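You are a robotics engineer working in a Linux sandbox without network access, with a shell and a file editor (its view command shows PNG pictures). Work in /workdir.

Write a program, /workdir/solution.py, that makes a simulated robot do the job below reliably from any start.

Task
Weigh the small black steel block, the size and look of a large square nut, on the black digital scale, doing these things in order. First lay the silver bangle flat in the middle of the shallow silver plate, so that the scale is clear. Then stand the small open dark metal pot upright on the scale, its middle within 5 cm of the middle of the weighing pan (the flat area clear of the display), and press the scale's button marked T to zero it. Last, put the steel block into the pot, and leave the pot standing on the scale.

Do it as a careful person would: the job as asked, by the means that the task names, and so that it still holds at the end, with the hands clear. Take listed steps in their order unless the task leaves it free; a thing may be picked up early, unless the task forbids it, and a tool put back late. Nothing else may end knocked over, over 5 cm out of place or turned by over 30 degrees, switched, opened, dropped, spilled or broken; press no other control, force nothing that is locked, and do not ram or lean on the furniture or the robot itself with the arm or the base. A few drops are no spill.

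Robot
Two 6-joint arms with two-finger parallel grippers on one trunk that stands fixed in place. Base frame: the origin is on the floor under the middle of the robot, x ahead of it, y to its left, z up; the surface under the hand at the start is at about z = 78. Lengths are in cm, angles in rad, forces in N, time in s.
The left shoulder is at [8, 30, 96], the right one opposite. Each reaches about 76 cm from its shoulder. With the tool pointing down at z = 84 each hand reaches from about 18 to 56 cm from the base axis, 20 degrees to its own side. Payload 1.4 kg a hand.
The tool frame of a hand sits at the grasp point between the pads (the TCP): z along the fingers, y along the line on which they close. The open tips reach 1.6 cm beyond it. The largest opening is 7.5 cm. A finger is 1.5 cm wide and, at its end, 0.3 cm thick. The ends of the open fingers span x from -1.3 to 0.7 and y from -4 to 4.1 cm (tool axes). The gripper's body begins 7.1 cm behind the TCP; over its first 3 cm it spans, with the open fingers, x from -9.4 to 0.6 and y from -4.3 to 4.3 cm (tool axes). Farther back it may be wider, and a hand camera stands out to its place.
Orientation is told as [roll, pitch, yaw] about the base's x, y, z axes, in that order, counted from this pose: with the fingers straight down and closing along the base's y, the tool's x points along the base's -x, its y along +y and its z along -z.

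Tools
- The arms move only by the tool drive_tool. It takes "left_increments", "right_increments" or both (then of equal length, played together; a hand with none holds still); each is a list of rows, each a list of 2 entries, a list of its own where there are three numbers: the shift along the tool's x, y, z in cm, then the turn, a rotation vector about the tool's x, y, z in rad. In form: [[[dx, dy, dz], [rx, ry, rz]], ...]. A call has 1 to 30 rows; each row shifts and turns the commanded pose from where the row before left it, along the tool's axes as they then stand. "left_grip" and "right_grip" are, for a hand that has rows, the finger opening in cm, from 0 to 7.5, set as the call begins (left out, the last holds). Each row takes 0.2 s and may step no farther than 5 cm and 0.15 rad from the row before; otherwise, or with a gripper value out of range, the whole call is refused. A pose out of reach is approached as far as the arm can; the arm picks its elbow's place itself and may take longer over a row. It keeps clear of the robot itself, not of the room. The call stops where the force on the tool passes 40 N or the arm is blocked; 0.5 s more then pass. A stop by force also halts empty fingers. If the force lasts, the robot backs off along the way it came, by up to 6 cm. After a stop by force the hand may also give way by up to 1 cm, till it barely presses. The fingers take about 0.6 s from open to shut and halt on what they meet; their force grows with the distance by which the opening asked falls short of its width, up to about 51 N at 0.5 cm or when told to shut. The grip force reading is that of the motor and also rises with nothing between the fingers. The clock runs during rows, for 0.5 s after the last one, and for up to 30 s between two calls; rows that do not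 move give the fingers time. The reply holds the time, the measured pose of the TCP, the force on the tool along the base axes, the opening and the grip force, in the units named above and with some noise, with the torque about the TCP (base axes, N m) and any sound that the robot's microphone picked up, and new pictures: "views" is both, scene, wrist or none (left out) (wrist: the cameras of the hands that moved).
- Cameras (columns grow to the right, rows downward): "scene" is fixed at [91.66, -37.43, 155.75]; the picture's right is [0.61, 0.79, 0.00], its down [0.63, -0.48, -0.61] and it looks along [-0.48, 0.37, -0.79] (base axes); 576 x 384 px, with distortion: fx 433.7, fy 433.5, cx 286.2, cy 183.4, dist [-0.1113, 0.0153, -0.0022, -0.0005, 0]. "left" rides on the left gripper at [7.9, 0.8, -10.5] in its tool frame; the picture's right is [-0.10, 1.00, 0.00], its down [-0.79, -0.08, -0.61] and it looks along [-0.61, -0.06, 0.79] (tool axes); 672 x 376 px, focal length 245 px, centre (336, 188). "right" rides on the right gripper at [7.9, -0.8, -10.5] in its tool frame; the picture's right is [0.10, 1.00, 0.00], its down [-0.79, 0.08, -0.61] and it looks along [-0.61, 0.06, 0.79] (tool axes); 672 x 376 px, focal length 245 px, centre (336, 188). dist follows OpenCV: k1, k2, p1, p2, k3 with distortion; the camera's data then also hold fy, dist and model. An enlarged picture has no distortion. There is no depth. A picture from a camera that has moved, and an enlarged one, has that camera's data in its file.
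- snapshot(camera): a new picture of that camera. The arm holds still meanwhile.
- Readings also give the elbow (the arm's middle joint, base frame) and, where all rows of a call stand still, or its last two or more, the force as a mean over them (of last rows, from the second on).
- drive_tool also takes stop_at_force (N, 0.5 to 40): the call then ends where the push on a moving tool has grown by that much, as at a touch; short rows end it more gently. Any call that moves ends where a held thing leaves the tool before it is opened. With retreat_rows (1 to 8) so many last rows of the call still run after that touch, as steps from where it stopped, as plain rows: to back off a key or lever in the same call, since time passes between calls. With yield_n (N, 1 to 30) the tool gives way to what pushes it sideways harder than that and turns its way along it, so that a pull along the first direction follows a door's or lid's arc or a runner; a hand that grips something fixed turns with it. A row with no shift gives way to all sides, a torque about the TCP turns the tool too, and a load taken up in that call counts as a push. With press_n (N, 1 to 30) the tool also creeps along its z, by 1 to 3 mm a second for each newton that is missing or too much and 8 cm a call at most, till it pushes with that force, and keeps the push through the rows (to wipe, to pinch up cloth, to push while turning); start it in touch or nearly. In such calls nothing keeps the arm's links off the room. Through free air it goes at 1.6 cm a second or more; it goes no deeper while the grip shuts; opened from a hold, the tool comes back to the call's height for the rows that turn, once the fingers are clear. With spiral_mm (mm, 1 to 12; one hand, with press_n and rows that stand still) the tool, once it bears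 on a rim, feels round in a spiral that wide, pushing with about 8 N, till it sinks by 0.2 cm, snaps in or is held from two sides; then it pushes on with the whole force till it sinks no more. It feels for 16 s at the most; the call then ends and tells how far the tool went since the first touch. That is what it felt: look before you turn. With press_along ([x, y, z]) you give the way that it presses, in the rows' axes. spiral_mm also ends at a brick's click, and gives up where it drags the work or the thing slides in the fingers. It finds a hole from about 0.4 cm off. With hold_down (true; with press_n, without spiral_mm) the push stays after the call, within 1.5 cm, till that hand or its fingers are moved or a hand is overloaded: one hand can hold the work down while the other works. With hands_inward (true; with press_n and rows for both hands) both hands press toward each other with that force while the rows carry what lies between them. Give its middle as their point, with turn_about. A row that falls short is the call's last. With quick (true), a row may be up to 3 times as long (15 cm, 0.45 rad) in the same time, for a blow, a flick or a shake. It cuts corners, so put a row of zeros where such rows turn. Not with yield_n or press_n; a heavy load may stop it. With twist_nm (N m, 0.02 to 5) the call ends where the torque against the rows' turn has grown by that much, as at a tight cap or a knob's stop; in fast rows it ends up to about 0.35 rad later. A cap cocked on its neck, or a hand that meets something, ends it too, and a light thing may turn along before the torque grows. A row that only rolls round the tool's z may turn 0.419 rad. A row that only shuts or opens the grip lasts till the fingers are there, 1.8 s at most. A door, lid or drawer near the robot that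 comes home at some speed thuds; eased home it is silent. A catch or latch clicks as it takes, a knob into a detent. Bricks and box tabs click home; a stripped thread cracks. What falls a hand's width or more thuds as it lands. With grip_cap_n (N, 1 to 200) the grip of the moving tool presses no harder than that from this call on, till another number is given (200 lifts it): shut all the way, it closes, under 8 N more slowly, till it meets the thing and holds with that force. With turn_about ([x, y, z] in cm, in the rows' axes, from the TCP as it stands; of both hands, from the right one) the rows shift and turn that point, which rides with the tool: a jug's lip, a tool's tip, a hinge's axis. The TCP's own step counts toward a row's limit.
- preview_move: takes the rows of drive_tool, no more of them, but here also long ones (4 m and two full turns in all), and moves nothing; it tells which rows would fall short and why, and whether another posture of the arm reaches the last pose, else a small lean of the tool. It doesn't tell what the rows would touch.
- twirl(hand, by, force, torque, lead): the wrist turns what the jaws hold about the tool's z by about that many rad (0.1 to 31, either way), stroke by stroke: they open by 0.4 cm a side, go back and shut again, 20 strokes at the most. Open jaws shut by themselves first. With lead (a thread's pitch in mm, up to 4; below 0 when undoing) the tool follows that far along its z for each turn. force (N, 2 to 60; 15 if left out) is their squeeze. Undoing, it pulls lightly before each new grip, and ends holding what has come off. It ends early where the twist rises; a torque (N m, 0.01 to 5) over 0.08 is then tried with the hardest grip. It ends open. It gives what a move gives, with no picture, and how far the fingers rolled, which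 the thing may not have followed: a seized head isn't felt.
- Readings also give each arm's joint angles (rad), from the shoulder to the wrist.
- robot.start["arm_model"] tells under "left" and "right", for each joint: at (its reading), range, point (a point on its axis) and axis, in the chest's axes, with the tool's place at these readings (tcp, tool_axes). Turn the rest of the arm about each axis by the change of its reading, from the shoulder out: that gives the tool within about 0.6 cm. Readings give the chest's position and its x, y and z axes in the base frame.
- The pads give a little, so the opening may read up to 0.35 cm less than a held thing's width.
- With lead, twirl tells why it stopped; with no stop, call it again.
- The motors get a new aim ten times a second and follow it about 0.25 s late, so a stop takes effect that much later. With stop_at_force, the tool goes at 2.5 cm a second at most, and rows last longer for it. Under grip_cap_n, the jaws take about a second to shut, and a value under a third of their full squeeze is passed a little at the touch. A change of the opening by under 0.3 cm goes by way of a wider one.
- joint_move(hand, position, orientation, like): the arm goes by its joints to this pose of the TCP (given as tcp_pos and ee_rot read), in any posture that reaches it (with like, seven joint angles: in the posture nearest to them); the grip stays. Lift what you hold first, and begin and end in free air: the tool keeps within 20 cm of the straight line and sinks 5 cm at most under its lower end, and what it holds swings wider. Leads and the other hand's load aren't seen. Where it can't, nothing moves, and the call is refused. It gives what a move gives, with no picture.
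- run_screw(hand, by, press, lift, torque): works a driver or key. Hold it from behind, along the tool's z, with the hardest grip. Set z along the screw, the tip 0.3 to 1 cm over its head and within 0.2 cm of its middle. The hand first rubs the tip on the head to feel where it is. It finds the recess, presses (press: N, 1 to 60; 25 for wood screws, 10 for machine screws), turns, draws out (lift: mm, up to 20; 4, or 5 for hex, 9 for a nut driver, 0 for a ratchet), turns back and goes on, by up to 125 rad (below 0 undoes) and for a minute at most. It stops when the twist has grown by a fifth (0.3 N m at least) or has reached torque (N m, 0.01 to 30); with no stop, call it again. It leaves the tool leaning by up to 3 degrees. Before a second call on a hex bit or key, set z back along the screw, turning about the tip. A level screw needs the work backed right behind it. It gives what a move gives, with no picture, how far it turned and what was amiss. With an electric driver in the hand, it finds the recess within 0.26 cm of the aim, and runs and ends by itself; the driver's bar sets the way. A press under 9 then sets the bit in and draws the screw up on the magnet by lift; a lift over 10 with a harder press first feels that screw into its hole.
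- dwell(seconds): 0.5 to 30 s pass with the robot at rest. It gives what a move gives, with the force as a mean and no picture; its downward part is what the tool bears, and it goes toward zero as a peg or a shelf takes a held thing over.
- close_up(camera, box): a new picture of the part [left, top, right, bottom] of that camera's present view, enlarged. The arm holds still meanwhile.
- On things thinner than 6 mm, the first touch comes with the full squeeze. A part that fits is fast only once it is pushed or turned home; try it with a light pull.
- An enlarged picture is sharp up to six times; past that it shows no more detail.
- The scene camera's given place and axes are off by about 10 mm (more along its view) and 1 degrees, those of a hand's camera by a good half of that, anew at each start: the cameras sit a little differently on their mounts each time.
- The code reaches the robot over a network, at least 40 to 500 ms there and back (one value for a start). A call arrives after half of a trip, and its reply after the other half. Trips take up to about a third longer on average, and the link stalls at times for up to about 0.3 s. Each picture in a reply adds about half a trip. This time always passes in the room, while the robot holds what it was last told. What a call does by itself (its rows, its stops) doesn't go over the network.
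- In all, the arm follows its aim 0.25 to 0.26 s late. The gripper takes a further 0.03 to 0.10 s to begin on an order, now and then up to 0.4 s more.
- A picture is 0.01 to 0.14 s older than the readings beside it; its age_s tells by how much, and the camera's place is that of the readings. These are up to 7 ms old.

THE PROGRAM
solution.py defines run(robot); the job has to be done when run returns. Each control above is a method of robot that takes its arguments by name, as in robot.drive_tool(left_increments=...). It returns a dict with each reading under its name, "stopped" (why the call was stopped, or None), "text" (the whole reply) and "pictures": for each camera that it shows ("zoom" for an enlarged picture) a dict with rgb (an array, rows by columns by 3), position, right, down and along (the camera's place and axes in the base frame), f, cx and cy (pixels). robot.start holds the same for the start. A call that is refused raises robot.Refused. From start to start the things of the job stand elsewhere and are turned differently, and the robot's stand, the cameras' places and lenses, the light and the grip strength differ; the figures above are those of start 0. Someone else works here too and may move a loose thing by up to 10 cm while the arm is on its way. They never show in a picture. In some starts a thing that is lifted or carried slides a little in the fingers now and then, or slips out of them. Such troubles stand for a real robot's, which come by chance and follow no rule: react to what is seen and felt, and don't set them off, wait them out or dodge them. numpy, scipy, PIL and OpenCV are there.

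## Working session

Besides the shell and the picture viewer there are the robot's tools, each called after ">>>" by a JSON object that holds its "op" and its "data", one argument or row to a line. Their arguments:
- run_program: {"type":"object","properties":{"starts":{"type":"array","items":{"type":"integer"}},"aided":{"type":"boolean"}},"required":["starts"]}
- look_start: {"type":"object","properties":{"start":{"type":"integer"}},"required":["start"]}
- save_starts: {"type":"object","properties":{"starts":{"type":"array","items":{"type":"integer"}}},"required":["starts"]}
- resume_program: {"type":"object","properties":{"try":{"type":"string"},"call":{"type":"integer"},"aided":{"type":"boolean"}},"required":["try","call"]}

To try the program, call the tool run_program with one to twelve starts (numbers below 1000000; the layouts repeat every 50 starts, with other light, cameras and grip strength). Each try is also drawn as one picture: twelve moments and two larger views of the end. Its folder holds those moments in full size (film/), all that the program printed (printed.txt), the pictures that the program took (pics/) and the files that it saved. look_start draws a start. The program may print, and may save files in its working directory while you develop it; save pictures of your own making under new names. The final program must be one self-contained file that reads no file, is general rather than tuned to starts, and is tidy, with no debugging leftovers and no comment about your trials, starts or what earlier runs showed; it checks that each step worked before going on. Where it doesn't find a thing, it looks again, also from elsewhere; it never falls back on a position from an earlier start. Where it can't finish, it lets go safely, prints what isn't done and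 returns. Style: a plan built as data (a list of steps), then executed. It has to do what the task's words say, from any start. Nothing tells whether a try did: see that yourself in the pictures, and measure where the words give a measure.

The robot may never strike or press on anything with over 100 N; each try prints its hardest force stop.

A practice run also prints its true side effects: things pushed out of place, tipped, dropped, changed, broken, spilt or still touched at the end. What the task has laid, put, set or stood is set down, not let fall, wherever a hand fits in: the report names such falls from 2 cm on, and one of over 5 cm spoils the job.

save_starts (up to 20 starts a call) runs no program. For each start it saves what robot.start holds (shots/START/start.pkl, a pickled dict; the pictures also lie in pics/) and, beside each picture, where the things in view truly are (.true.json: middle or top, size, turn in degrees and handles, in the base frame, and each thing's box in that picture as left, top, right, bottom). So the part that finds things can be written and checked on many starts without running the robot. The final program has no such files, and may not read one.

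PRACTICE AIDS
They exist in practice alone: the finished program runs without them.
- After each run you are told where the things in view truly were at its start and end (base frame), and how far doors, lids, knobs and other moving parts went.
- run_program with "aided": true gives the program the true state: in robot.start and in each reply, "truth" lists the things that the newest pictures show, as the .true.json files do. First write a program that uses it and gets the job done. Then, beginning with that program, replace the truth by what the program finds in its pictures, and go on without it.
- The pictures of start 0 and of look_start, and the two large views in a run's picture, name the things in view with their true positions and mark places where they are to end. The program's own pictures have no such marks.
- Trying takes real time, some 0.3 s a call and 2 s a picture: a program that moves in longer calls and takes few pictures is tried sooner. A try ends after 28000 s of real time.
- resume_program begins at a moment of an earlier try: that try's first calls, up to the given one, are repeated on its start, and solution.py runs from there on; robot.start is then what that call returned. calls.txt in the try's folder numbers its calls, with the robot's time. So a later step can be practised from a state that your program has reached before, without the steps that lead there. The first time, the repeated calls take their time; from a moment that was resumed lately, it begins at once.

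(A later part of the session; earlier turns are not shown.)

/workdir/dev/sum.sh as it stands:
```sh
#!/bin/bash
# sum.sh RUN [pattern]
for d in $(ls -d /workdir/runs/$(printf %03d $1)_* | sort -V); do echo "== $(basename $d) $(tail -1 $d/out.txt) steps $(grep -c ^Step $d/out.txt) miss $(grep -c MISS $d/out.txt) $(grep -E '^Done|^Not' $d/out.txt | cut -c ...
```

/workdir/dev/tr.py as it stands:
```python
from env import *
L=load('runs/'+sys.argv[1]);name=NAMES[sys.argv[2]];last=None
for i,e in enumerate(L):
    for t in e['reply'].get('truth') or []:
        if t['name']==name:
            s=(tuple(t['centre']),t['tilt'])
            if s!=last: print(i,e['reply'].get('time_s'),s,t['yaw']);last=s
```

>>> {"op": "run_program", "data": {
  "starts": [151,153,155,157,159,161,162,163,165,166,167,169],
  "aided": true
}}

```text
start 151: the program ran to its end; ended at 397 s after 298 calls; force stops 0; side effects: none; picture: runs/016_start151/film.png
truly, at the start (base frame, cm): silver bangle middle [58.7, 0.0, 80.1], turned -90.0 degrees; silver plate top [66.2, 26.5, 78.5], turned -174.0 degrees; punch pot middle [60.9, -27.6, 80.7], turned -164.0 degrees; scale pan top [58.7, 0.0, 79.8], turned -90.0 degrees; scale tare button middle [48.3, -5.5, 79.9], slid to -0.0 (shut 0.0, open 0.2); steel die block middle [45.1, 24.7, 78.8], turned -41.0 degrees; scale middle [56.9, 0.0, 78.9], turned -90.0 degrees; middle left upper drawer middle [42.7, -12.5, 63.7], slid to 0.0 (shut 0.0, open 34.0)
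truly, at the end (base frame, cm): silver bangle middle [66.1, 26.6, 78.8], turned -53.0 degrees; silver plate top [66.2, 26.4, 78.5], turned -174.0 degrees; punch pot middle [58.7, 1.0, 82.5], turned -130.0 degrees; scale pan top [58.7, 0.0, 79.8], turned -90.0 degrees; scale tare button middle [48.3, -5.5, 79.9], slid to -0.0 (shut 0.0, open 0.2); steel die block middle [60.1, 0.2, 81.0], turned -28.0 degrees
truly, parts that move: scale tare button slides from 0 (shut) to 2 (open) mm: -0 at the start, -0 to 2 on the way, -0 at the end; middle left upper drawer slides from 0 (shut) to 340 (open) mm: 0 at the start, 0 to 0 on the way, 0 at the end; far left upper drawer slides from 0 (shut) to 340 (open) mm: 0 at the start, 0 to 0 on the way, 0 at the end; middle left lower drawer slides from 0 (shut) to 340 (open) mm: 0 at the start, 0 to 0 on the way, 0 at the end; far left lower drawer slides from 0 (shut) to 340 (open) mm: 0 at the start, 0 to 0 on the way, 0 at the end

start 153: the program ran to its end; ended at 500 s after 354 calls; force stops 0; side effects: none; picture: runs/016_start153/film.png
truly, at the start (base frame, cm): silver bangle middle [48.8, -20.1, 80.1], turned -90.0 degrees; silver plate top [66.6, 3.2, 78.5], turned -54.0 degrees; punch pot middle [45.4, -42.3, 80.7], turned 129.0 degrees; scale pan top [48.8, -20.1, 79.8], turned -90.0 degrees; scale tare button middle [38.4, -25.6, 79.9], slid to -0.0 (shut 0.0, open 0.2); steel die block middle [27.7, -10.1, 78.8], turned -158.0 degrees; scale middle [47.0, -20.1, 78.9], turned -90.0 degrees
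truly, at the end (base frame, cm): silver bangle middle [66.5, 3.5, 78.8], turned -54.0 degrees; silver plate top [66.6, 3.2, 78.5], turned -55.0 degrees; punch pot middle [48.6, -19.8, 82.5], turned 163.0 degrees; scale tare button middle [38.4, -25.6, 79.9], slid to -0.0 (shut 0.0, open 0.2); steel die block middle [48.8, -19.7, 81.0], turned -168.0 degrees; scale middle [47.0, -20.1, 78.9], turned -90.0 degrees
truly, parts that move: scale tare button slides from 0 (shut) to 2 (open) mm: -0 at the start, -0 to 2 on the way, -0 at the end; far left upper drawer slides from 0 (shut) to 340 (open) mm: 0 at the start, 0 to 0 on the way, 0 at the end; middle left upper drawer slides from 0 (shut) to 340 (open) mm: 0 at the start, 0 to 0 on the way, 0 at the end; middle left lower drawer slides from 0 (shut) to 340 (open) mm: 0 at the start, 0 to 0 on the way, 0 at the end

start 155: the program ran to its end; ended at 572 s after 346 calls; force stops 0; side effects: none; picture: runs/016_start155/film.png
truly, at the start (base frame, cm): silver bangle middle [31.5, 0.0, 80.1], turned -90.0 degrees; silver plate top [42.0, 32.6, 78.5], turned -13.0 degrees; punch pot middle [42.5, -18.1, 80.7], turned 141.0 degrees; scale pan top [31.5, 0.0, 79.8], turned -90.0 degrees; scale tare button middle [21.1, -5.5, 79.9], slid to -0.0 (shut 0.0, open 0.2); steel die block middle [20.8, 17.6, 78.8], turned -97.0 degrees; scale middle [29.7, 0.0, 78.9], turned -90.0 degrees; silver offering plate middle [42.0, 32.6, 78.8], turned -13.0 degrees; middle left upper drawer middle [37.7, -12.5, 63.7], slid to 0.0 (shut 0.0, open 34.0)
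truly, at the end (base frame, cm): silver bangle middle [42.1, 32.1, 78.8], turned -40.0 degrees; silver plate top [42.1, 32.4, 78.5], turned -13.0 degrees; punch pot middle [31.6, 0.7, 82.5], turned 175.0 degrees; scale pan top [31.5, 0.0, 79.8], turned -90.0 degrees; scale tare button middle [21.1, -5.5, 79.9], slid to -0.0 (shut 0.0, open 0.2); silver offering plate middle [42.1, 32.4, 78.8], turned -13.0 degrees; scale middle [29.7, 0.0, 78.9], turned -90.0 degrees
truly, parts that move: scale tare button slides from 0 (shut) to 2 (open) mm: -0 at the start, -0 to 2 on the way, -0 at the end; middle left upper drawer slides from 0 (shut) to 340 (open) mm: 0 at the start, 0 to 0 on the way, 0 at the end; far left upper drawer slides from 0 (shut) to 340 (open) mm: 0 at the start, 0 to 0 on the way, 0 at the end; far left lower drawer slides from 0 (shut) to 340 (open) mm: 0 at the start, 0 to 0 on the way, 0 at the end

start 157: the program ran to its end; ended at 324 s after 239 calls; force stops 0; side effects: none; picture: runs/016_start157/film.png
truly, at the start (base frame, cm): silver bangle middle [40.2, 5.0, 80.1], turned -90.0 degrees; silver plate top [45.7, 36.8, 78.5], turned -64.0 degrees; punch pot middle [43.9, -13.7, 80.7], turned -51.0 degrees; scale pan top [40.2, 5.0, 79.8], turned -90.0 degrees; scale tare button middle [29.8, -0.5, 79.9], slid to -0.0 (shut 0.0, open 0.2); steel die block middle [33.2, 16.9, 78.8], turned -2.0 degrees; scale middle [38.4, 5.0, 78.9], turned -90.0 degrees; middle left upper drawer middle [42.7, -7.5, 63.7], slid to 0.0 (shut 0.0, open 34.0); silver offering plate middle [45.7, 36.8, 78.8], turned -64.0 degrees; doming punch middle [75.0, -46.7, 78.5], turned -69.0 degrees; round punch middle [73.7, -52.9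, 78.2], turned -99.0 degrees; round punch middle [74.6, -53.1, 78.4], turned -97.0 degrees; green plastic cap middle [72.3, -56.5, 78.5], turned -111.0 degrees; stub punch middle [77.1, -49.1, 79.0], turned 111.0 degrees; liner punch middle [75.7, -52.7, 78.3], turned -96.0 degrees; silver crown middle [85.1, -34.5, 87.5], turned -87.0 degrees
truly, at the end (base frame, cm): silver bangle middle [45.7, 36.8, 78.8], turned -39.0 degrees; silver plate top [45.7, 36.7, 78.5], turned -64.0 degrees; punch pot middle [40.2, 5.6, 82.5], turned -29.0 degrees; scale pan top [40.2, 5.0, 79.8], turned -90.0 degrees; scale tare button middle [29.8, -0.5, 79.9], slid to -0.0 (shut 0.0, open 0.2); steel die block middle [39.5, 6.3, 81.0], turned -34.0 degrees; silver offering plate middle [45.7, 36.7, 78.8], turned -64.0 degrees; scale middle [38.4, 5.0, 78.9], turned -90.0 degrees; far left upper drawer middle [42.7, 49.5, 63.7], slid to 0.0 (shut 0.0, open 34.0)
truly, parts that move: scale tare button slides from 0 (shut) to 2 (open) mm: -0 at the start, -0 to 2 on the way, -0 at the end; middle left upper drawer slides from 0 (shut) to 340 (open) mm: 0 at the start, 0 to 0 on the way, 0 at the end; far left upper drawer slides from 0 (shut) to 340 (open) mm: 0 at the start, 0 to 0 on the way, 0 at the end; middle left lower drawer slides from 0 (shut) to 340 (open) mm: 0 at the start, 0 to 0 on the way, 0 at the end

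start 159: the program ran to its end; ended at 420 s after 263 calls; force stops 0; side effects: none; picture: runs/016_start159/film.png
truly, at the start (base frame, cm): silver bangle middle [55.2, -10.0, 80.1], turned -90.0 degrees; silver plate top [54.6, 21.9, 78.5], turned -173.0 degrees; punch pot middle [53.7, -28.1, 80.7], turned 87.0 degrees; scale pan top [55.2, -10.0, 79.8], turned -90.0 degrees; scale tare button middle [44.8, -15.5, 79.9], slid to -0.0 (shut 0.0, open 0.2); steel die block middle [44.2, 9.4, 78.8], turned 85.0 degrees; scale middle [53.4, -10.0, 78.9], turned -90.0 degrees; silver offering plate middle [54.6, 21.9, 78.8], turned -173.0 degrees
truly, at the end (base frame, cm): silver bangle middle [55.1, 21.9, 78.8], turned -69.0 degrees; silver plate top [54.6, 21.9, 78.5], turned -173.0 degrees; punch pot middle [55.3, -10.2, 82.5], turned 109.0 degrees; scale tare button middle [44.8, -15.5, 79.9], slid to -0.0 (shut 0.0, open 0.2); steel die block middle [55.4, -10.2, 81.0], turned 22.0 degrees; silver offering plate middle [54.6, 21.9, 78.8], turned -173.0 degrees; scale middle [53.4, -10.0, 78.9], turned -90.0 degrees
truly, parts that move: scale tare button slides from 0 (shut) to 2 (open) mm: -0 at the start, -0 to 2 on the way, -0 at the end; middle left upper drawer slides from 0 (shut) to 340 (open) mm: 0 at the start, 0 to 0 on the way, 0 at the end; middle left lower drawer slides from 0 (shut) to 340 (open) mm: 0 at the start, 0 to 0 on the way, 0 at the end; far left upper drawer slides from 0 (shut) to 340 (open) mm: 0 at the start, 0 to 0 on the way, 0 at the end; far left lower drawer slides from 0 (shut) to 340 (open) mm: 0 at the start, 0 to 0 on the way, 0 at the end

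start 161: the program ran to its end; ended at 366 s after 269 calls; force stops 0; side effects: none; picture: runs/016_start161/film.png
truly, at the start (base frame, cm): silver bangle middle [54.8, 0.0, 80.1], turned -90.0 degrees; silver plate top [61.1, 19.3, 78.5], turned -101.0 degrees; punch pot middle [68.5, -15.6, 80.7], turned 80.0 degrees; scale pan top [54.8, 0.0, 79.8], turned -90.0 degrees; scale tare button middle [44.4, -5.5, 79.9], slid to -0.0 (shut 0.0, open 0.2); steel die block middle [44.5, 27.1, 78.8], turned 138.0 degrees; scale middle [53.0, 0.0, 78.9], turned -90.0 degrees; silver offering plate middle [61.1, 19.3, 78.8], turned -101.0 degrees; middle left upper drawer middle [42.7, -12.5, 63.7], slid to 0.0 (shut 0.0, open 34.0)
truly, at the end (base frame, cm): silver bangle middle [61.3, 19.4, 78.8], turned -80.0 degrees; silver plate top [61.1, 19.3, 78.5], turned -101.0 degrees; punch pot middle [55.4, 0.5, 82.5], turned 100.0 degrees; scale pan top [54.8, 0.0, 79.8], turned -90.0 degrees; scale tare button middle [44.4, -5.5, 79.9], slid to -0.0 (shut 0.0, open 0.2); steel die block middle [56.4, 0.1, 81.0], turned 149.0 degrees; far left upper drawer middle [42.7, 44.5, 63.7], slid to 0.0 (shut 0.0, open 34.0)
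truly, parts that move: scale tare button slides from 0 (shut) to 2 (open) mm: -0 at the start, -0 to 2 on the way, -0 at the end; middle left upper drawer slides from 0 (shut) to 340 (open) mm: 0 at the start, 0 to 0 on the way, 0 at the end; far left upper drawer slides from 0 (shut) to 340 (open) mm: 0 at the start, 0 to 0 on the way, 0 at the end; middle left lower drawer slides from 0 (shut) to 340 (open) mm: 0 at the start, 0 to 0 on the way, 0 at the end; far left lower drawer slides from 0 (shut) to 340 (open) mm: 0 at the start, 0 to 0 on the way, 0 at the end

start 162: the program ran to its end; ended at 391 s after 261 calls; force stops 0; side effects: none; picture: runs/016_start162/film.png
truly, at the start (base frame, cm): silver bangle middle [35.1, 0.0, 80.1], turned -90.0 degrees; silver plate top [45.0, 32.8, 78.5], turned 52.0 degrees; punch pot middle [54.8, -12.5, 80.7], turned 131.0 degrees; scale pan top [35.1, 0.0, 79.8], turned -90.0 degrees; scale tare button middle [24.7, -5.5, 79.9], slid to -0.0 (shut 0.0, open 0.2); steel die block middle [22.5, 21.1, 78.8], turned 1.0 degrees; scale middle [33.3, 0.0, 78.9], turned -90.0 degrees; silver offering plate middle [45.0, 32.8, 78.8], turned 52.0 degrees; middle left upper drawer middle [37.7, -12.5, 63.7], slid to 0.0 (shut 0.0, open 34.0)
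truly, at the end (base frame, cm): silver bangle middle [44.8, 32.6, 78.8], turned -34.0 degrees; silver plate top [45.0, 32.6, 78.5], turned 52.0 degrees; punch pot middle [35.2, 0.7, 82.5], turned 154.0 degrees; scale pan top [35.1, 0.0, 79.8], turned -90.0 degrees; scale tare button middle [24.7, -5.5, 79.9], slid to -0.0 (shut 0.0, open 0.2); steel die block middle [35.5, 0.3, 81.0], turned -47.0 degrees; silver offering plate middle [45.0, 32.6, 78.8], turned 52.0 degrees; scale middle [33.3, 0.0, 78.9], turned -90.0 degrees
truly, parts that move: scale tare button slides from 0 (shut) to 2 (open) mm: -0 at the start, -0 to 2 on the way, -0 at the end; middle left upper drawer slides from 0 (shut) to 340 (open) mm: 0 at the start, 0 to 0 on the way, 0 at the end; far left upper drawer slides from 0 (shut) to 340 (open) mm: 0 at the start, 0 to 0 on the way, 0 at the end; far left lower drawer slides from 0 (shut) to 340 (open) mm: 0 at the start, 0 to 0 on the way, 0 at the end

start 163: the program ran to its end; ended at 346 s after 253 calls; force stops 0; side effects: none; picture: runs/016_start163/film.png
truly, at the start (base frame, cm): silver bangle middle [35.1, -5.0, 80.1], turned -90.0 degrees; silver plate top [38.7, 28.6, 78.5], turned 104.0 degrees; punch pot middle [38.7, -28.4, 80.7], turned 94.0 degrees; scale pan top [35.1, -5.0, 79.8], turned -90.0 degrees; scale tare button middle [24.7, -10.5, 79.9], slid to -0.0 (shut 0.0, open 0.2); steel die block middle [26.8, 8.6, 78.8], turned -100.0 degrees; silver offering plate middle [38.7, 28.6, 78.8], turned 104.0 degrees; scale middle [33.3, -5.0, 78.9], turned -90.0 degrees; finished hollow crown middle [69.3, 36.0, 84.1], turned -90.0 degrees
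truly, at the end (base frame, cm): silver bangle middle [38.7, 28.5, 78.8], turned -37.0 degrees; silver plate top [38.7, 28.3, 78.5], turned 104.0 degrees; punch pot middle [35.2, -4.7, 82.5], turned 133.0 degrees; scale pan top [35.1, -5.0, 79.8], turned -90.0 degrees; scale tare button middle [24.7, -10.5, 79.9], slid to -0.0 (shut 0.0, open 0.2); steel die block middle [35.4, -5.0, 81.0], turned -141.0 degrees; silver offering plate middle [38.7, 28.3, 78.8], turned 104.0 degrees; scale middle [33.3, -5.0, 78.9], turned -90.0 degrees; far left upper drawer middle [42.7, 39.5, 63.7], slid to 0.0 (shut 0.0, open 34.0)
truly, parts that move: scale tare button slides from 0 (shut) to 2 (open) mm: -0 at the start, -0 to 2 on the way, -0 at the end; far left upper drawer slides from 0 (shut) to 340 (open) mm: 0 at the start, 0 to 0 on the way, 0 at the end; middle left upper drawer slides from 0 (shut) to 340 (open) mm: 0 at the start, 0 to 0 on the way, 0 at the end; middle left lower drawer slides from 0 (shut) to 340 (open) mm: 0 at the start, 0 to 0 on the way, 0 at the end; far left lower drawer slides from 0 (shut) to 340 (open) mm: 0 at the start, 0 to 0 on the way, 0 at the end

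start 165: the program ran to its end; ended at 417 s after 262 calls; force stops 0; side effects: none; picture: runs/016_start165/film.png
truly, at the start (base frame, cm): silver bangle middle [48.8, 0.5, 80.1], turned -90.0 degrees; silver plate top [55.5, 22.6, 78.5], turned 132.0 degrees; punch pot middle [67.8, -18.6, 80.7], turned -131.0 degrees; scale pan top [48.8, 0.5, 79.8], turned -90.0 degrees; scale tare button middle [38.4, -5.0, 79.9], slid to -0.0 (shut 0.0, open 0.2); steel die block middle [28.2, 11.2, 78.8], turned -15.0 degrees; scale middle [47.0, 0.5, 78.9], turned -90.0 degrees; silver offering plate middle [55.5, 22.6, 78.8], turned 132.0 degrees; middle left upper drawer middle [42.7, -7.5, 63.7], slid to 0.0 (shut 0.0, open 34.0)
truly, at the end (base frame, cm): silver bangle middle [55.6, 22.7, 78.8], turned -69.0 degrees; silver plate top [55.5, 22.8, 78.5], turned 132.0 degrees; punch pot middle [49.4, 1.5, 82.5], turned -111.0 degrees; scale pan top [48.8, 0.5, 79.8], turned -90.0 degrees; scale tare button middle [38.4, -5.0, 79.9], slid to -0.0 (shut 0.0, open 0.2); steel die block middle [49.4, 1.5, 81.0], turned -35.0 degrees; silver offering plate middle [55.5, 22.8, 78.8], turned 132.0 degrees
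truly, parts that move: scale tare button slides from 0 (shut) to 2 (open) mm: -0 at the start, -0 to 2 on the way, -0 at the end; middle left upper drawer slides from 0 (shut) to 340 (open) mm: 0 at the start, 0 to 0 on the way, 0 at the end; far left upper drawer slides from 0 (shut) to 340 (open) mm: 0 at the start, 0 to 0 on the way, 0 at the end; middle left lower drawer slides from 0 (shut) to 340 (open) mm: 0 at the start, 0 to 0 on the way, 0 at the end; far left lower drawer slides from 0 (shut) to 340 (open) mm: 0 at the start, 0 to 0 on the way, 0 at the end

start 166: the program ran to its end; ended at 426 s after 316 calls; force stops 0; side effects: none; picture: runs/016_start166/film.png
truly, at the start (base frame, cm): silver bangle middle [57.5, -5.0, 80.1], turned -90.0 degrees; silver plate top [49.6, 22.8, 78.5], turned 109.0 degrees; punch pot middle [61.8, -23.7, 80.7], turned -120.0 degrees; scale pan top [57.5, -5.0, 79.8], turned -90.0 degrees; scale tare button middle [47.1, -10.5, 79.9], slid to -0.0 (shut 0.0, open 0.2); steel die block middle [55.9, 7.1, 78.8], turned 97.0 degrees; silver offering plate middle [49.6, 22.8, 78.8], turned 109.0 degrees; scale middle [55.7, -5.0, 78.9], turned -90.0 degrees; middle left upper drawer middle [42.7, -17.5, 63.7], slid to 0.0 (shut 0.0, open 34.0); far left upper drawer middle [42.7, 39.5, 63.7], slid to 0.0 (shut 0.0, open 34.0)
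truly, at the end (base frame, cm): silver bangle middle [50.1, 23.0, 78.8], turned -87.0 degrees; silver plate top [49.7, 23.1, 78.5], turned 109.0 degrees; punch pot middle [57.7, -4.6, 82.5], turned -98.0 degrees; scale pan top [57.5, -5.0, 79.8], turned -90.0 degrees; scale tare button middle [47.1, -10.5, 79.9], slid to -0.0 (shut 0.0, open 0.2); steel die block middle [59.0, -5.4, 81.0], turned 146.0 degrees; silver offering plate middle [49.7, 23.1, 78.8], turned 109.0 degrees
truly, parts that move: scale tare button slides from 0 (shut) to 2 (open) mm: -0 at the start, -0 to 2 on the way, -0 at the end; middle left upper drawer slides from 0 (shut) to 340 (open) mm: 0 at the start, 0 to 0 on the way, 0 at the end; far left upper drawer slides from 0 (shut) to 340 (open) mm: 0 at the start, 0 to 0 on the way, 0 at the end; middle left lower drawer slides from 0 (shut) to 340 (open) mm: 0 at the start, 0 to 0 on the way, 0 at the end; far left lower drawer slides from 0 (shut) to 340 (open) mm: 0 at the start, 0 to 0 on the way, 0 at the end

start 167: the program ran to its end; ended at 351 s after 264 calls; force stops 0; side effects: none; picture: runs/016_start167/film.png
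truly, at the start (base frame, cm): silver bangle middle [48.8, -8.7, 80.1], turned -90.0 degrees; silver plate top [66.6, 10.9, 78.5], turned 105.0 degrees; punch pot middle [55.3, -37.6, 80.7], turned 124.0 degrees; scale pan top [48.8, -8.7, 79.8], turned -90.0 degrees; scale tare button middle [38.4, -14.2, 79.9], slid to -0.0 (shut 0.0, open 0.2); steel die block middle [39.7, 7.2, 78.8], turned 1.0 degrees; scale middle [47.0, -8.7, 78.9], turned -90.0 degrees; middle left upper drawer middle [42.7, -17.5, 63.7], slid to 0.0 (shut 0.0, open 34.0); far left upper drawer middle [42.7, 39.5, 63.7], slid to 0.0 (shut 0.0, open 34.0)
truly, at the end (base frame, cm): silver bangle middle [66.7, 10.8, 78.8], turned -82.0 degrees; silver plate top [66.4, 10.7, 78.5], turned 105.0 degrees; punch pot middle [49.1, -8.7, 82.5], turned 159.0 degrees; scale pan top [48.8, -8.7, 79.8], turned -90.0 degrees; scale tare button middle [38.4, -14.2, 79.9], slid to -0.0 (shut 0.0, open 0.2); steel die block middle [49.6, -8.5, 81.0], turned 26.0 degrees; scale middle [47.0, -8.7, 78.9], turned -90.0 degrees
truly, parts that move: scale tare button slides from 0 (shut) to 2 (open) mm: -0 at the start, -0 to 2 on the way, -0 at the end; middle left upper drawer slides from 0 (shut) to 340 (open) mm: 0 at the start, 0 to 0 on the way, 0 at the end; far left upper drawer slides from 0 (shut) to 340 (open) mm: 0 at the start, 0 to 0 on the way, 0 at the end; middle left lower drawer slides from 0 (shut) to 340 (open) mm: 0 at the start, 0 to 0 on the way, 0 at the end

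start 169: the program ran to its end; ended at 317 s after 235 calls; force stops 0; side effects: none; picture: runs/016_start169/film.png
truly, at the start (base frame, cm): silver bangle middle [52.0, 0.0, 80.1], turned -90.0 degrees; silver plate top [60.5, 28.8, 78.5], turned -109.0 degrees; punch pot middle [58.0, -29.6, 80.7], turned -14.0 degrees; scale pan top [52.0, 0.0, 79.8], turned -90.0 degrees; scale tare button middle [41.6, -5.5, 79.9], slid to -0.0 (shut 0.0, open 0.2); steel die block middle [28.0, 18.9, 78.8], turned 165.0 degrees; scale middle [50.2, 0.0, 78.9], turned -90.0 degrees; middle left upper drawer middle [42.7, -12.5, 63.7], slid to 0.0 (shut 0.0, open 34.0)
truly, at the end (base frame, cm): silver bangle middle [60.9, 28.9, 78.8], turned -67.0 degrees; silver plate top [60.5, 28.8, 78.5], turned -109.0 degrees; punch pot middle [52.3, 0.4, 82.5], turned 19.0 degrees; scale pan top [52.0, 0.0, 79.8], turned -90.0 degrees; scale tare button middle [41.6, -5.5, 79.9], slid to -0.0 (shut 0.0, open 0.2); steel die block middle [52.7, 0.2, 81.0], turned 148.0 degrees; far left upper drawer middle [42.7, 44.5, 63.7], slid to 0.0 (shut 0.0, open 34.0); silver offering plate middle [60.5, 28.8, 78.8], turned -109.0 degrees
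truly, parts that move: scale tare button slides from 0 (shut) to 2 (open) mm: -0 at the start, -0 to 2 on the way, -0 at the end; middle left upper drawer slides from 0 (shut) to 340 (open) mm: 0 at the start, 0 to 0 on the way, 0 at the end; far left upper drawer slides from 0 (shut) to 340 (open) mm: 0 at the start, 0 to 0 on the way, 0 at the end; middle left lower drawer slides from 0 (shut) to 340 (open) mm: 0 at the start, 0 to 0 on the way, 0 at the end; far left lower drawer slides from 0 (shut) to 340 (open) mm: 0 at the start, 0 to 0 on the way, 0 at the end
```

```bash
cd /workdir; dev/sum.sh 16 "true pot" 30 | cut -c1-120; python3 dev/tr.py 016_start155 block | tail -8; grep -n "block" runs/016_start155/out.txt | cut -c1-120 | tail -40
```

```text
== 016_start151 calls 299 time 395.2 steps 4 miss 0 Done: the block is in the pot on the zeroed scale.
   true pot [59.    0.8  79.75] -> [58.7   1.   79.75] tilt 0
== 016_start153 calls 355 time 496.8 steps 5 miss 2 Done: the block is in the pot on the zeroed scale.
Setback: the right arm cannot get there
== 016_start155 calls 347 time 570.7 steps 5 miss 16 Done: the block is in the pot on the zeroed scale.
== 016_start157 calls 240 time 323.5 steps 4 miss 6 Done: the block is in the pot on the zeroed scale.
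== 016_start159 calls 264 time 416.4 steps 4 miss 9 Done: the block is in the pot on the zeroed scale.
   true pot [55.4  -9.8  79.75] -> [ 55.3  -10.2   79.75] tilt 0
== 016_start161 calls 270 time 363.9 steps 4 miss 0 Done: the block is in the pot on the zeroed scale.
== 016_start162 calls 262 time 387.7 steps 4 miss 8 Done: the block is in the pot on the zeroed scale.
   true pot [ 54.8  -12.5   77.95] -> [ 45.1  -13.2   77.95] tilt 0
== 016_start163 calls 254 time 344.4 steps 4 miss 12 Done: the block is in the pot on the zeroed scale.
== 016_start165 calls 263 time 413.5 steps 4 miss 0 Done: the block is in the pot on the zeroed scale.
== 016_start166 calls 317 time 423.5 steps 5 miss 2 Done: the block is in the pot on the zeroed scale.
  [stop 113] stopped in row 11 (right hand): the held thing left the tool; the commanded pose is now the measured one
Setback: right arm: stopped in row 11 (right hand): the held thing left the tool; the commanded pose is now the measured
== 016_start167 calls 265 time 349.0 steps 4 miss 0 Done: the block is in the pot on the zeroed scale.
== 016_start169 calls 236 time 315.3 steps 4 miss 1 Done: the block is in the pot on the zeroed scale.
327 541.0 ((31.1, 1.2, 83.2), 13) -140.0
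328 542.2 ((31.2, 1.1, 82.8), 13) -140.0
329 543.4 ((31.2, 1.2, 82.6), 13) -140.0
330 544.6 ((31.2, 1.1, 82.4), 13) -140.0
331 545.9 ((31.2, 1.2, 82.2), 13) -140.0
332 547.1 ((31.4, 1.0, 81.9), 13) -140.0
333 548.7 ((31.5, 0.8, 81.0), 0) -133.0
334 551.7 ((31.5, 0.9, 81.0), 0) -132.0
14:  [21] scene  block  m0.87 v1.00 n0.68 err [-0.03 -0.57  0.  ]   
15:  [22] zoom   block  m0.80 v1.00 n0.56 err [-0.15 -0.64  0.  ]   
36:  [89] zoom   block  m0.81 v1.00 n0.64 err [-0.22 -0.65  0.  ]   
57:  [146] zoom   block  m0.85 v1.00 n0.64 err [-0.46 -0.44  0.  ]   
77:  [220] zoom   block  m0.81 v1.00 n0.59 err [-0.25 -0.66  0.  ]   
95:  [264] zoom   block  m0.81 v1.00 n0.64 err [-0.27 -0.66  0.  ]   
96:Step: put the steel block into the pot
97:  [269] left   block  m0.79 v1.00 n0.00 err [ 0.19 -1.02  0.  ] lift -0.11 slant [-0.  0.]  
98:  [269] left   block  m0.79 v1.00 n0.00 err [ 0.19 -1.02  0.  ] lift -0.11 slant [-0.  0.]  
99:  [272] left   block  m0.48 v1.00 n0.41 err [-0.03 -0.92  0.  ] lift 0.10 slant [-0. -0.]  MISS
100:  [272] left   block  m0.48 v1.00 n0.42 err [-0.03 -0.92  0.  ] lift 0.10 slant [-0. -0.]  MISS
101:  [274] left   block  m0.91 v1.00 n0.00 err [-0.26 -1.09  0.  ] lift 0.09 slant [0. 0.]  
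102:  [277] left   block  m0.71 v1.00 n0.00 err [-0.11 -0.85  0.  ] lift -0.04 slant [-0.  0.]  
103:  [277] left   block  m0.71 v1.00 n0.00 err [-0.11 -0.85  0.  ] lift -0.04 slant [-0.  0.]  
104:  [281] left   block  m0.70 v1.00 n0.00 err [ 0.23 -0.81  0.  ] lift -0.10 slant [-0.  0.]  
105:  [281] left   block  m0.81 v1.00 n0.57 err [-0.12 -0.87  0.  ] lift -0.01 slant [ 0. -0.]  
107:  [299] left   block  m0.33 v1.00 n0.22 err [ 1.27 -1.13  0.  ] lift 0.01 slant [-0. -0.]  MISS
121:Done: the block is in the pot on the zeroed scale.
```

View /workdir/runs/016_start155/film.png

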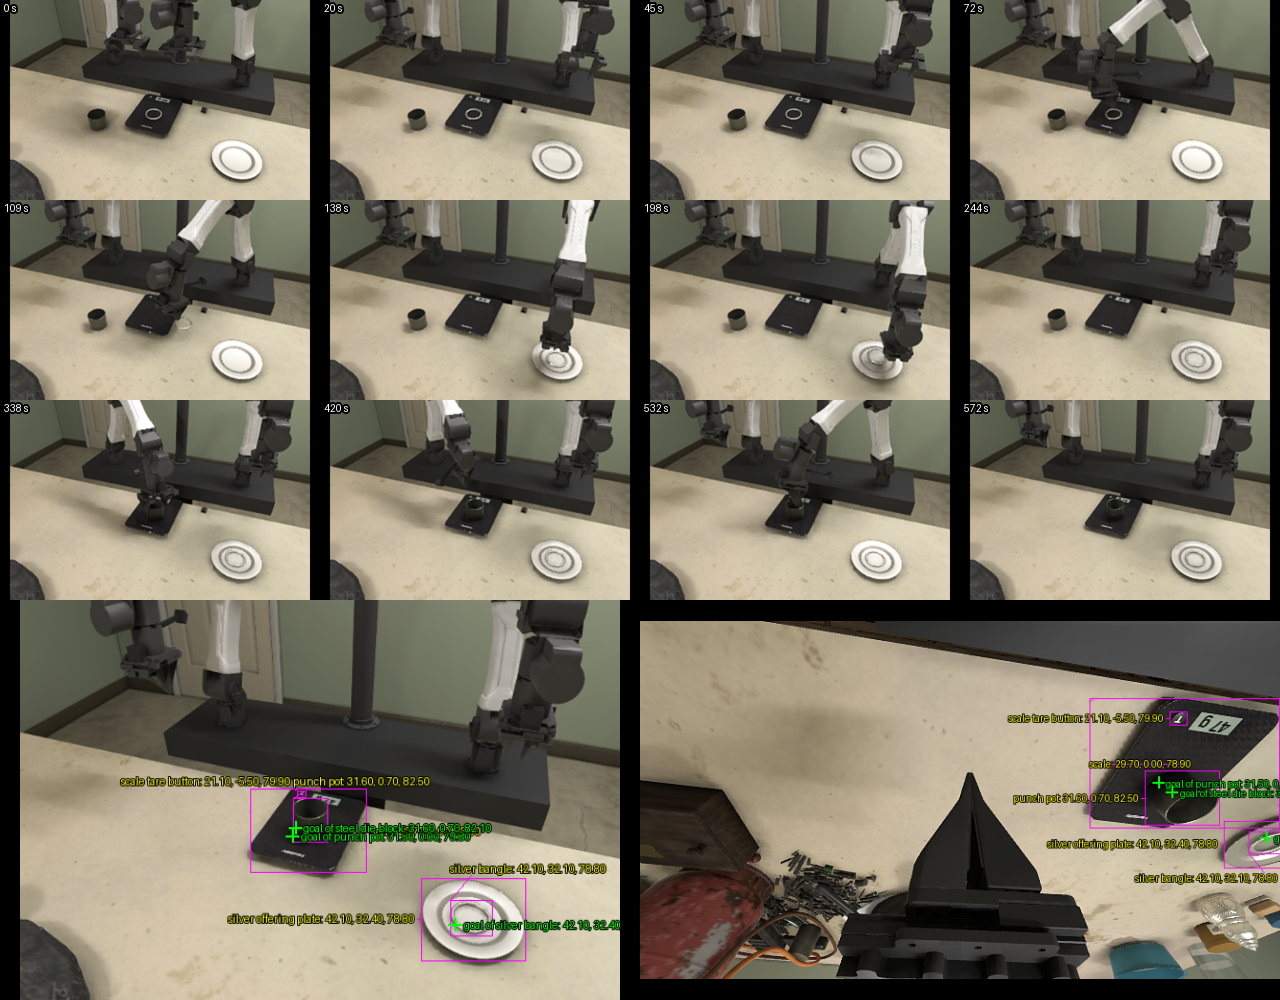

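```bash
cd /workdir && sed -n 16,52p runs/016_start155/out.txt | cut -c1-120 | uniq -w 24; echo; grep -B14 -A12 "cannot get" runs/016_start153/out.txt | grep -v zoom | cut -c1-120 | uniq -w 24; python3 dev/tr.py 016_start166 pot | head -8; python3 dev/lg.py calls runs/016_start166 108 114 | cut -c1-160
```

```text
Step: lay the bangle flat in the middle of the plate
  [27] left   scale  m0.94 v0.61 n0.50 err [-0.56 -1.38  0.  ] lift 0.25 slant [-0.1  0.1]  
  [27] left   bangle m0.78 v0.93 n0.40 err [-0.52 -1.38  0.12] lift 0.01 slant [-0.  0.]  
  [35] left   scale  m0.90 v0.55 n0.46 err [-0.48 -1.39  0.  ] lift 0.07 slant [-0.1 -0.1]  
  [35] left   bangle m0.66 v0.88 n0.35 err [-0.41 -1.36  0.12] lift 0.01 slant [0. 0.]  
  [52] feel True [ 0.02 -0.02  0.01] rise -0.50
   true bangle [31.5   0.   79.68] -> [31.3  -0.2  79.78] tilt 0
  [53] grip left 0.71 tilt 11 r 40
  [54] left   bangle m0.65 v0.69 n0.38 err [-0.4  -1.28  0.02] lift -0.00 slant [0. 0.]  
  [62] left   plate  m0.85 v0.68 n0.53 err [0.14 0.08 0.  ] lift -0.58 slant [0.9 0.1]  
  [75] feel True [0.06 0.04 0.19] rise 0.07
  [79] zoom   scale  m0.74 v1.00 n0.42 err [-0.7  -1.35  0.  ]   
  [80] zoom   plate  m0.42 v1.00 n0.38 err [0.73 0.95 0.  ]   MISS
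  [81] scene  plate  m0.65 v1.00 n0.51 err [ 0.93 -0.23  0.  ]   
  [82] zoom   plate  m0.49 v1.00 n0.41 err [ 1.18 -0.33  0.  ]   MISS
  [85] left   plate  m0.91 v0.77 n0.43 err [0.06 0.09 0.  ] lift -0.32 slant [-0.2  0.2]  
  [87] zoom   pot    m0.69 v1.00 n0.45 err [-0.42 -2.02  0.05]   
  [88] zoom   bangle m0.77 v1.00 n0.00 err [ 0.85 -0.41  0.12]   
  [89] zoom   block  m0.81 v1.00 n0.64 err [-0.22 -0.65  0.  ]   
Step: lay the bangle flat in the middle of the plate
  [94] left   plate  m0.89 v0.76 n0.49 err [0.09 0.15 0.  ] lift 0.19 slant [0.1 0.2]  
  [94] left   bangle m0.65 v0.98 n0.35 err [0.13 0.21 0.12] lift -0.05 slant [0. 0.]  
  [98] left   plate  m0.84 v0.69 n0.53 err [0.07 0.35 0.  ] lift 0.11 slant [ 0.2 -0. ]  
  [98] left   bangle m0.57 v0.87 n0.26 err [0.2  0.35 0.12] lift -0.12 slant [0. 0.]  
  [112] feel True [0.02 0.   0.32] rise 0.25
   true bangle [42.1  32.6  78.38] -> [42.4  32.7  78.48] tilt 0
  [113] grip left 0.63 tilt 9 r 36
  [114] left   bangle m0.52 v0.68 n0.30 err [-0.13  0.4   0.02] lift 0.01 slant [-0.  0.]  
  [119] left   plate  m0.83 v0.70 n0.41 err [0.05 0.14 0.  ] lift -0.06 slant [0.7 0.2]  
  [132] feel True [ 0.04 -0.04  0.06] rise -0.01
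  [136] zoom   scale  m0.74 v1.00 n0.59 err [-0.7  -1.35  0.  ]   
  [137] zoom   plate  m0.50 v1.00 n0.39 err [ 1.11 -0.26  0.  ]   MISS
  [138] scene  plate  m0.65 v1.00 n0.51 err [ 0.9  -0.18  0.  ]   

Step: lay the bangle flat in the middle of the plate
  mount right [  7.88  -0.75 -11.04] calls 3
  [18] right  scale  m0.93 v0.79 n0.66 err [-0.13  0.28  0.  ] lift -0.13 slant [1.5 1.6]  
  [22] right  scale  m0.95 v0.78 n0.58 err [0.17 0.05 0.  ] lift 0.01 slant [-2.1 -1. ]  
  [22] right  bangle m0.91 v1.00 n0.29 err [0.29 0.19 0.12] lift -0.06 slant [0. 0.]  
  [25] right  scale  m0.96 v0.73 n0.67 err [0.38 0.3  0.  ] lift -0.01 slant [0.  0.2]  
  [25] right  bangle m0.82 v1.00 n0.00 err [0.46 0.39 0.12] lift -0.02 slant [ 0. -0.]  
  [29] right  scale  m0.94 v0.59 n0.63 err [ 0.46 -0.04  0.  ] lift 0.05 slant [ 0. -0.]  
  [29] right  bangle m0.81 v1.00 n0.00 err [0.61 0.02 0.12] lift -0.03 slant [ 0. -0.]  
  [44] feel True [0.65 0.16 0.14] rise 0.20
   true bangle [ 48.8  -20.1   79.68] -> [ 49.8  -19.9   79.78] tilt 2
  [45] grip right 0.63 tilt 50 r 44
  [46] right  bangle m0.71 v0.78 n0.00 err [-0.21  0.05  0.02] lift 0.10 slant [-0.1 -0.1]  
Setback: the right arm cannot get there
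  [72] feel True [0.6  0.17 0.03] rise -0.03
  [90] feel True [0.73 0.21 0.11] rise -0.03
Step: lay the bangle flat in the middle of the plate
  mount left [ 7.18  0.13 -9.68] calls 3
  [104] left   scale  m0.95 v0.97 n0.55 err [ 0.01 -0.42  0.  ] lift 0.35 slant [0.4 0. ]  
  [108] left   scale  m0.96 v0.94 n0.43 err [ 0.42 -0.29  0.  ] lift 0.13 slant [ 0.1 -1. ]  
  [108] left   bangle m0.85 v1.00 n0.00 err [ 0.45 -0.34  0.12] lift -0.01 slant [-0.  0.] UP 0 0s 
0 0.0 ((61.8, -23.7, 80.7), 0) -120.0
106 148.7 ((61.8, -23.6, 80.7), 0) -120.0
109 151.7 ((61.5, -23.7, 80.8), 1) -120.0
110 153.4 ((60.9, -23.8, 80.9), 3) -120.0
111 155.2 ((61.3, -23.7, 81.7), 1) -120.0
112 156.4 ((61.5, -23.7, 82.0), 1) -120.0
113 159.2 ((59.3, -19.2, 80.7), 0) -116.0
148 211.9 ((59.3, -19.1, 80.7), 0) -116.0
108 preview_move {'right_increments': [[[-3.0027646798779344, 18.153328360648 every row is in reach
109 r 151.7 6 sum [-0.73 -0.06 -1.31] p [61.48, -23.9, 80.97] F [0.8, 1.1, -1.3] w 6.44 49.2  
110 r 153.4 6 sum [-0.91  0.04 -1.06] p [60.89, -23.89, 81.14] F [1.7, 0.5, -3.3] w 6.44 50.0  
111 r 155.2 6 sum [-1.35 -0.02 -0.59] p [61.31, -23.83, 81.91] F [4.3, -0.2, -2.4] w 6.44 49.9  
112 r 156.4 3 sum [-0.6  -0.01 -0.13] p [61.55, -23.72, 82.2] F [10.3, 0.5, -4.1] w 6.43 50.2  
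113 r 159.2 15 sum [-0.79 12.76 -2.92] p [59.16, -13.1, 86.49] F [2.7, 0.6, 0.0] w 0.0 38.2 stopped in row 11 (right hand): the held thing left the tool; the co
```

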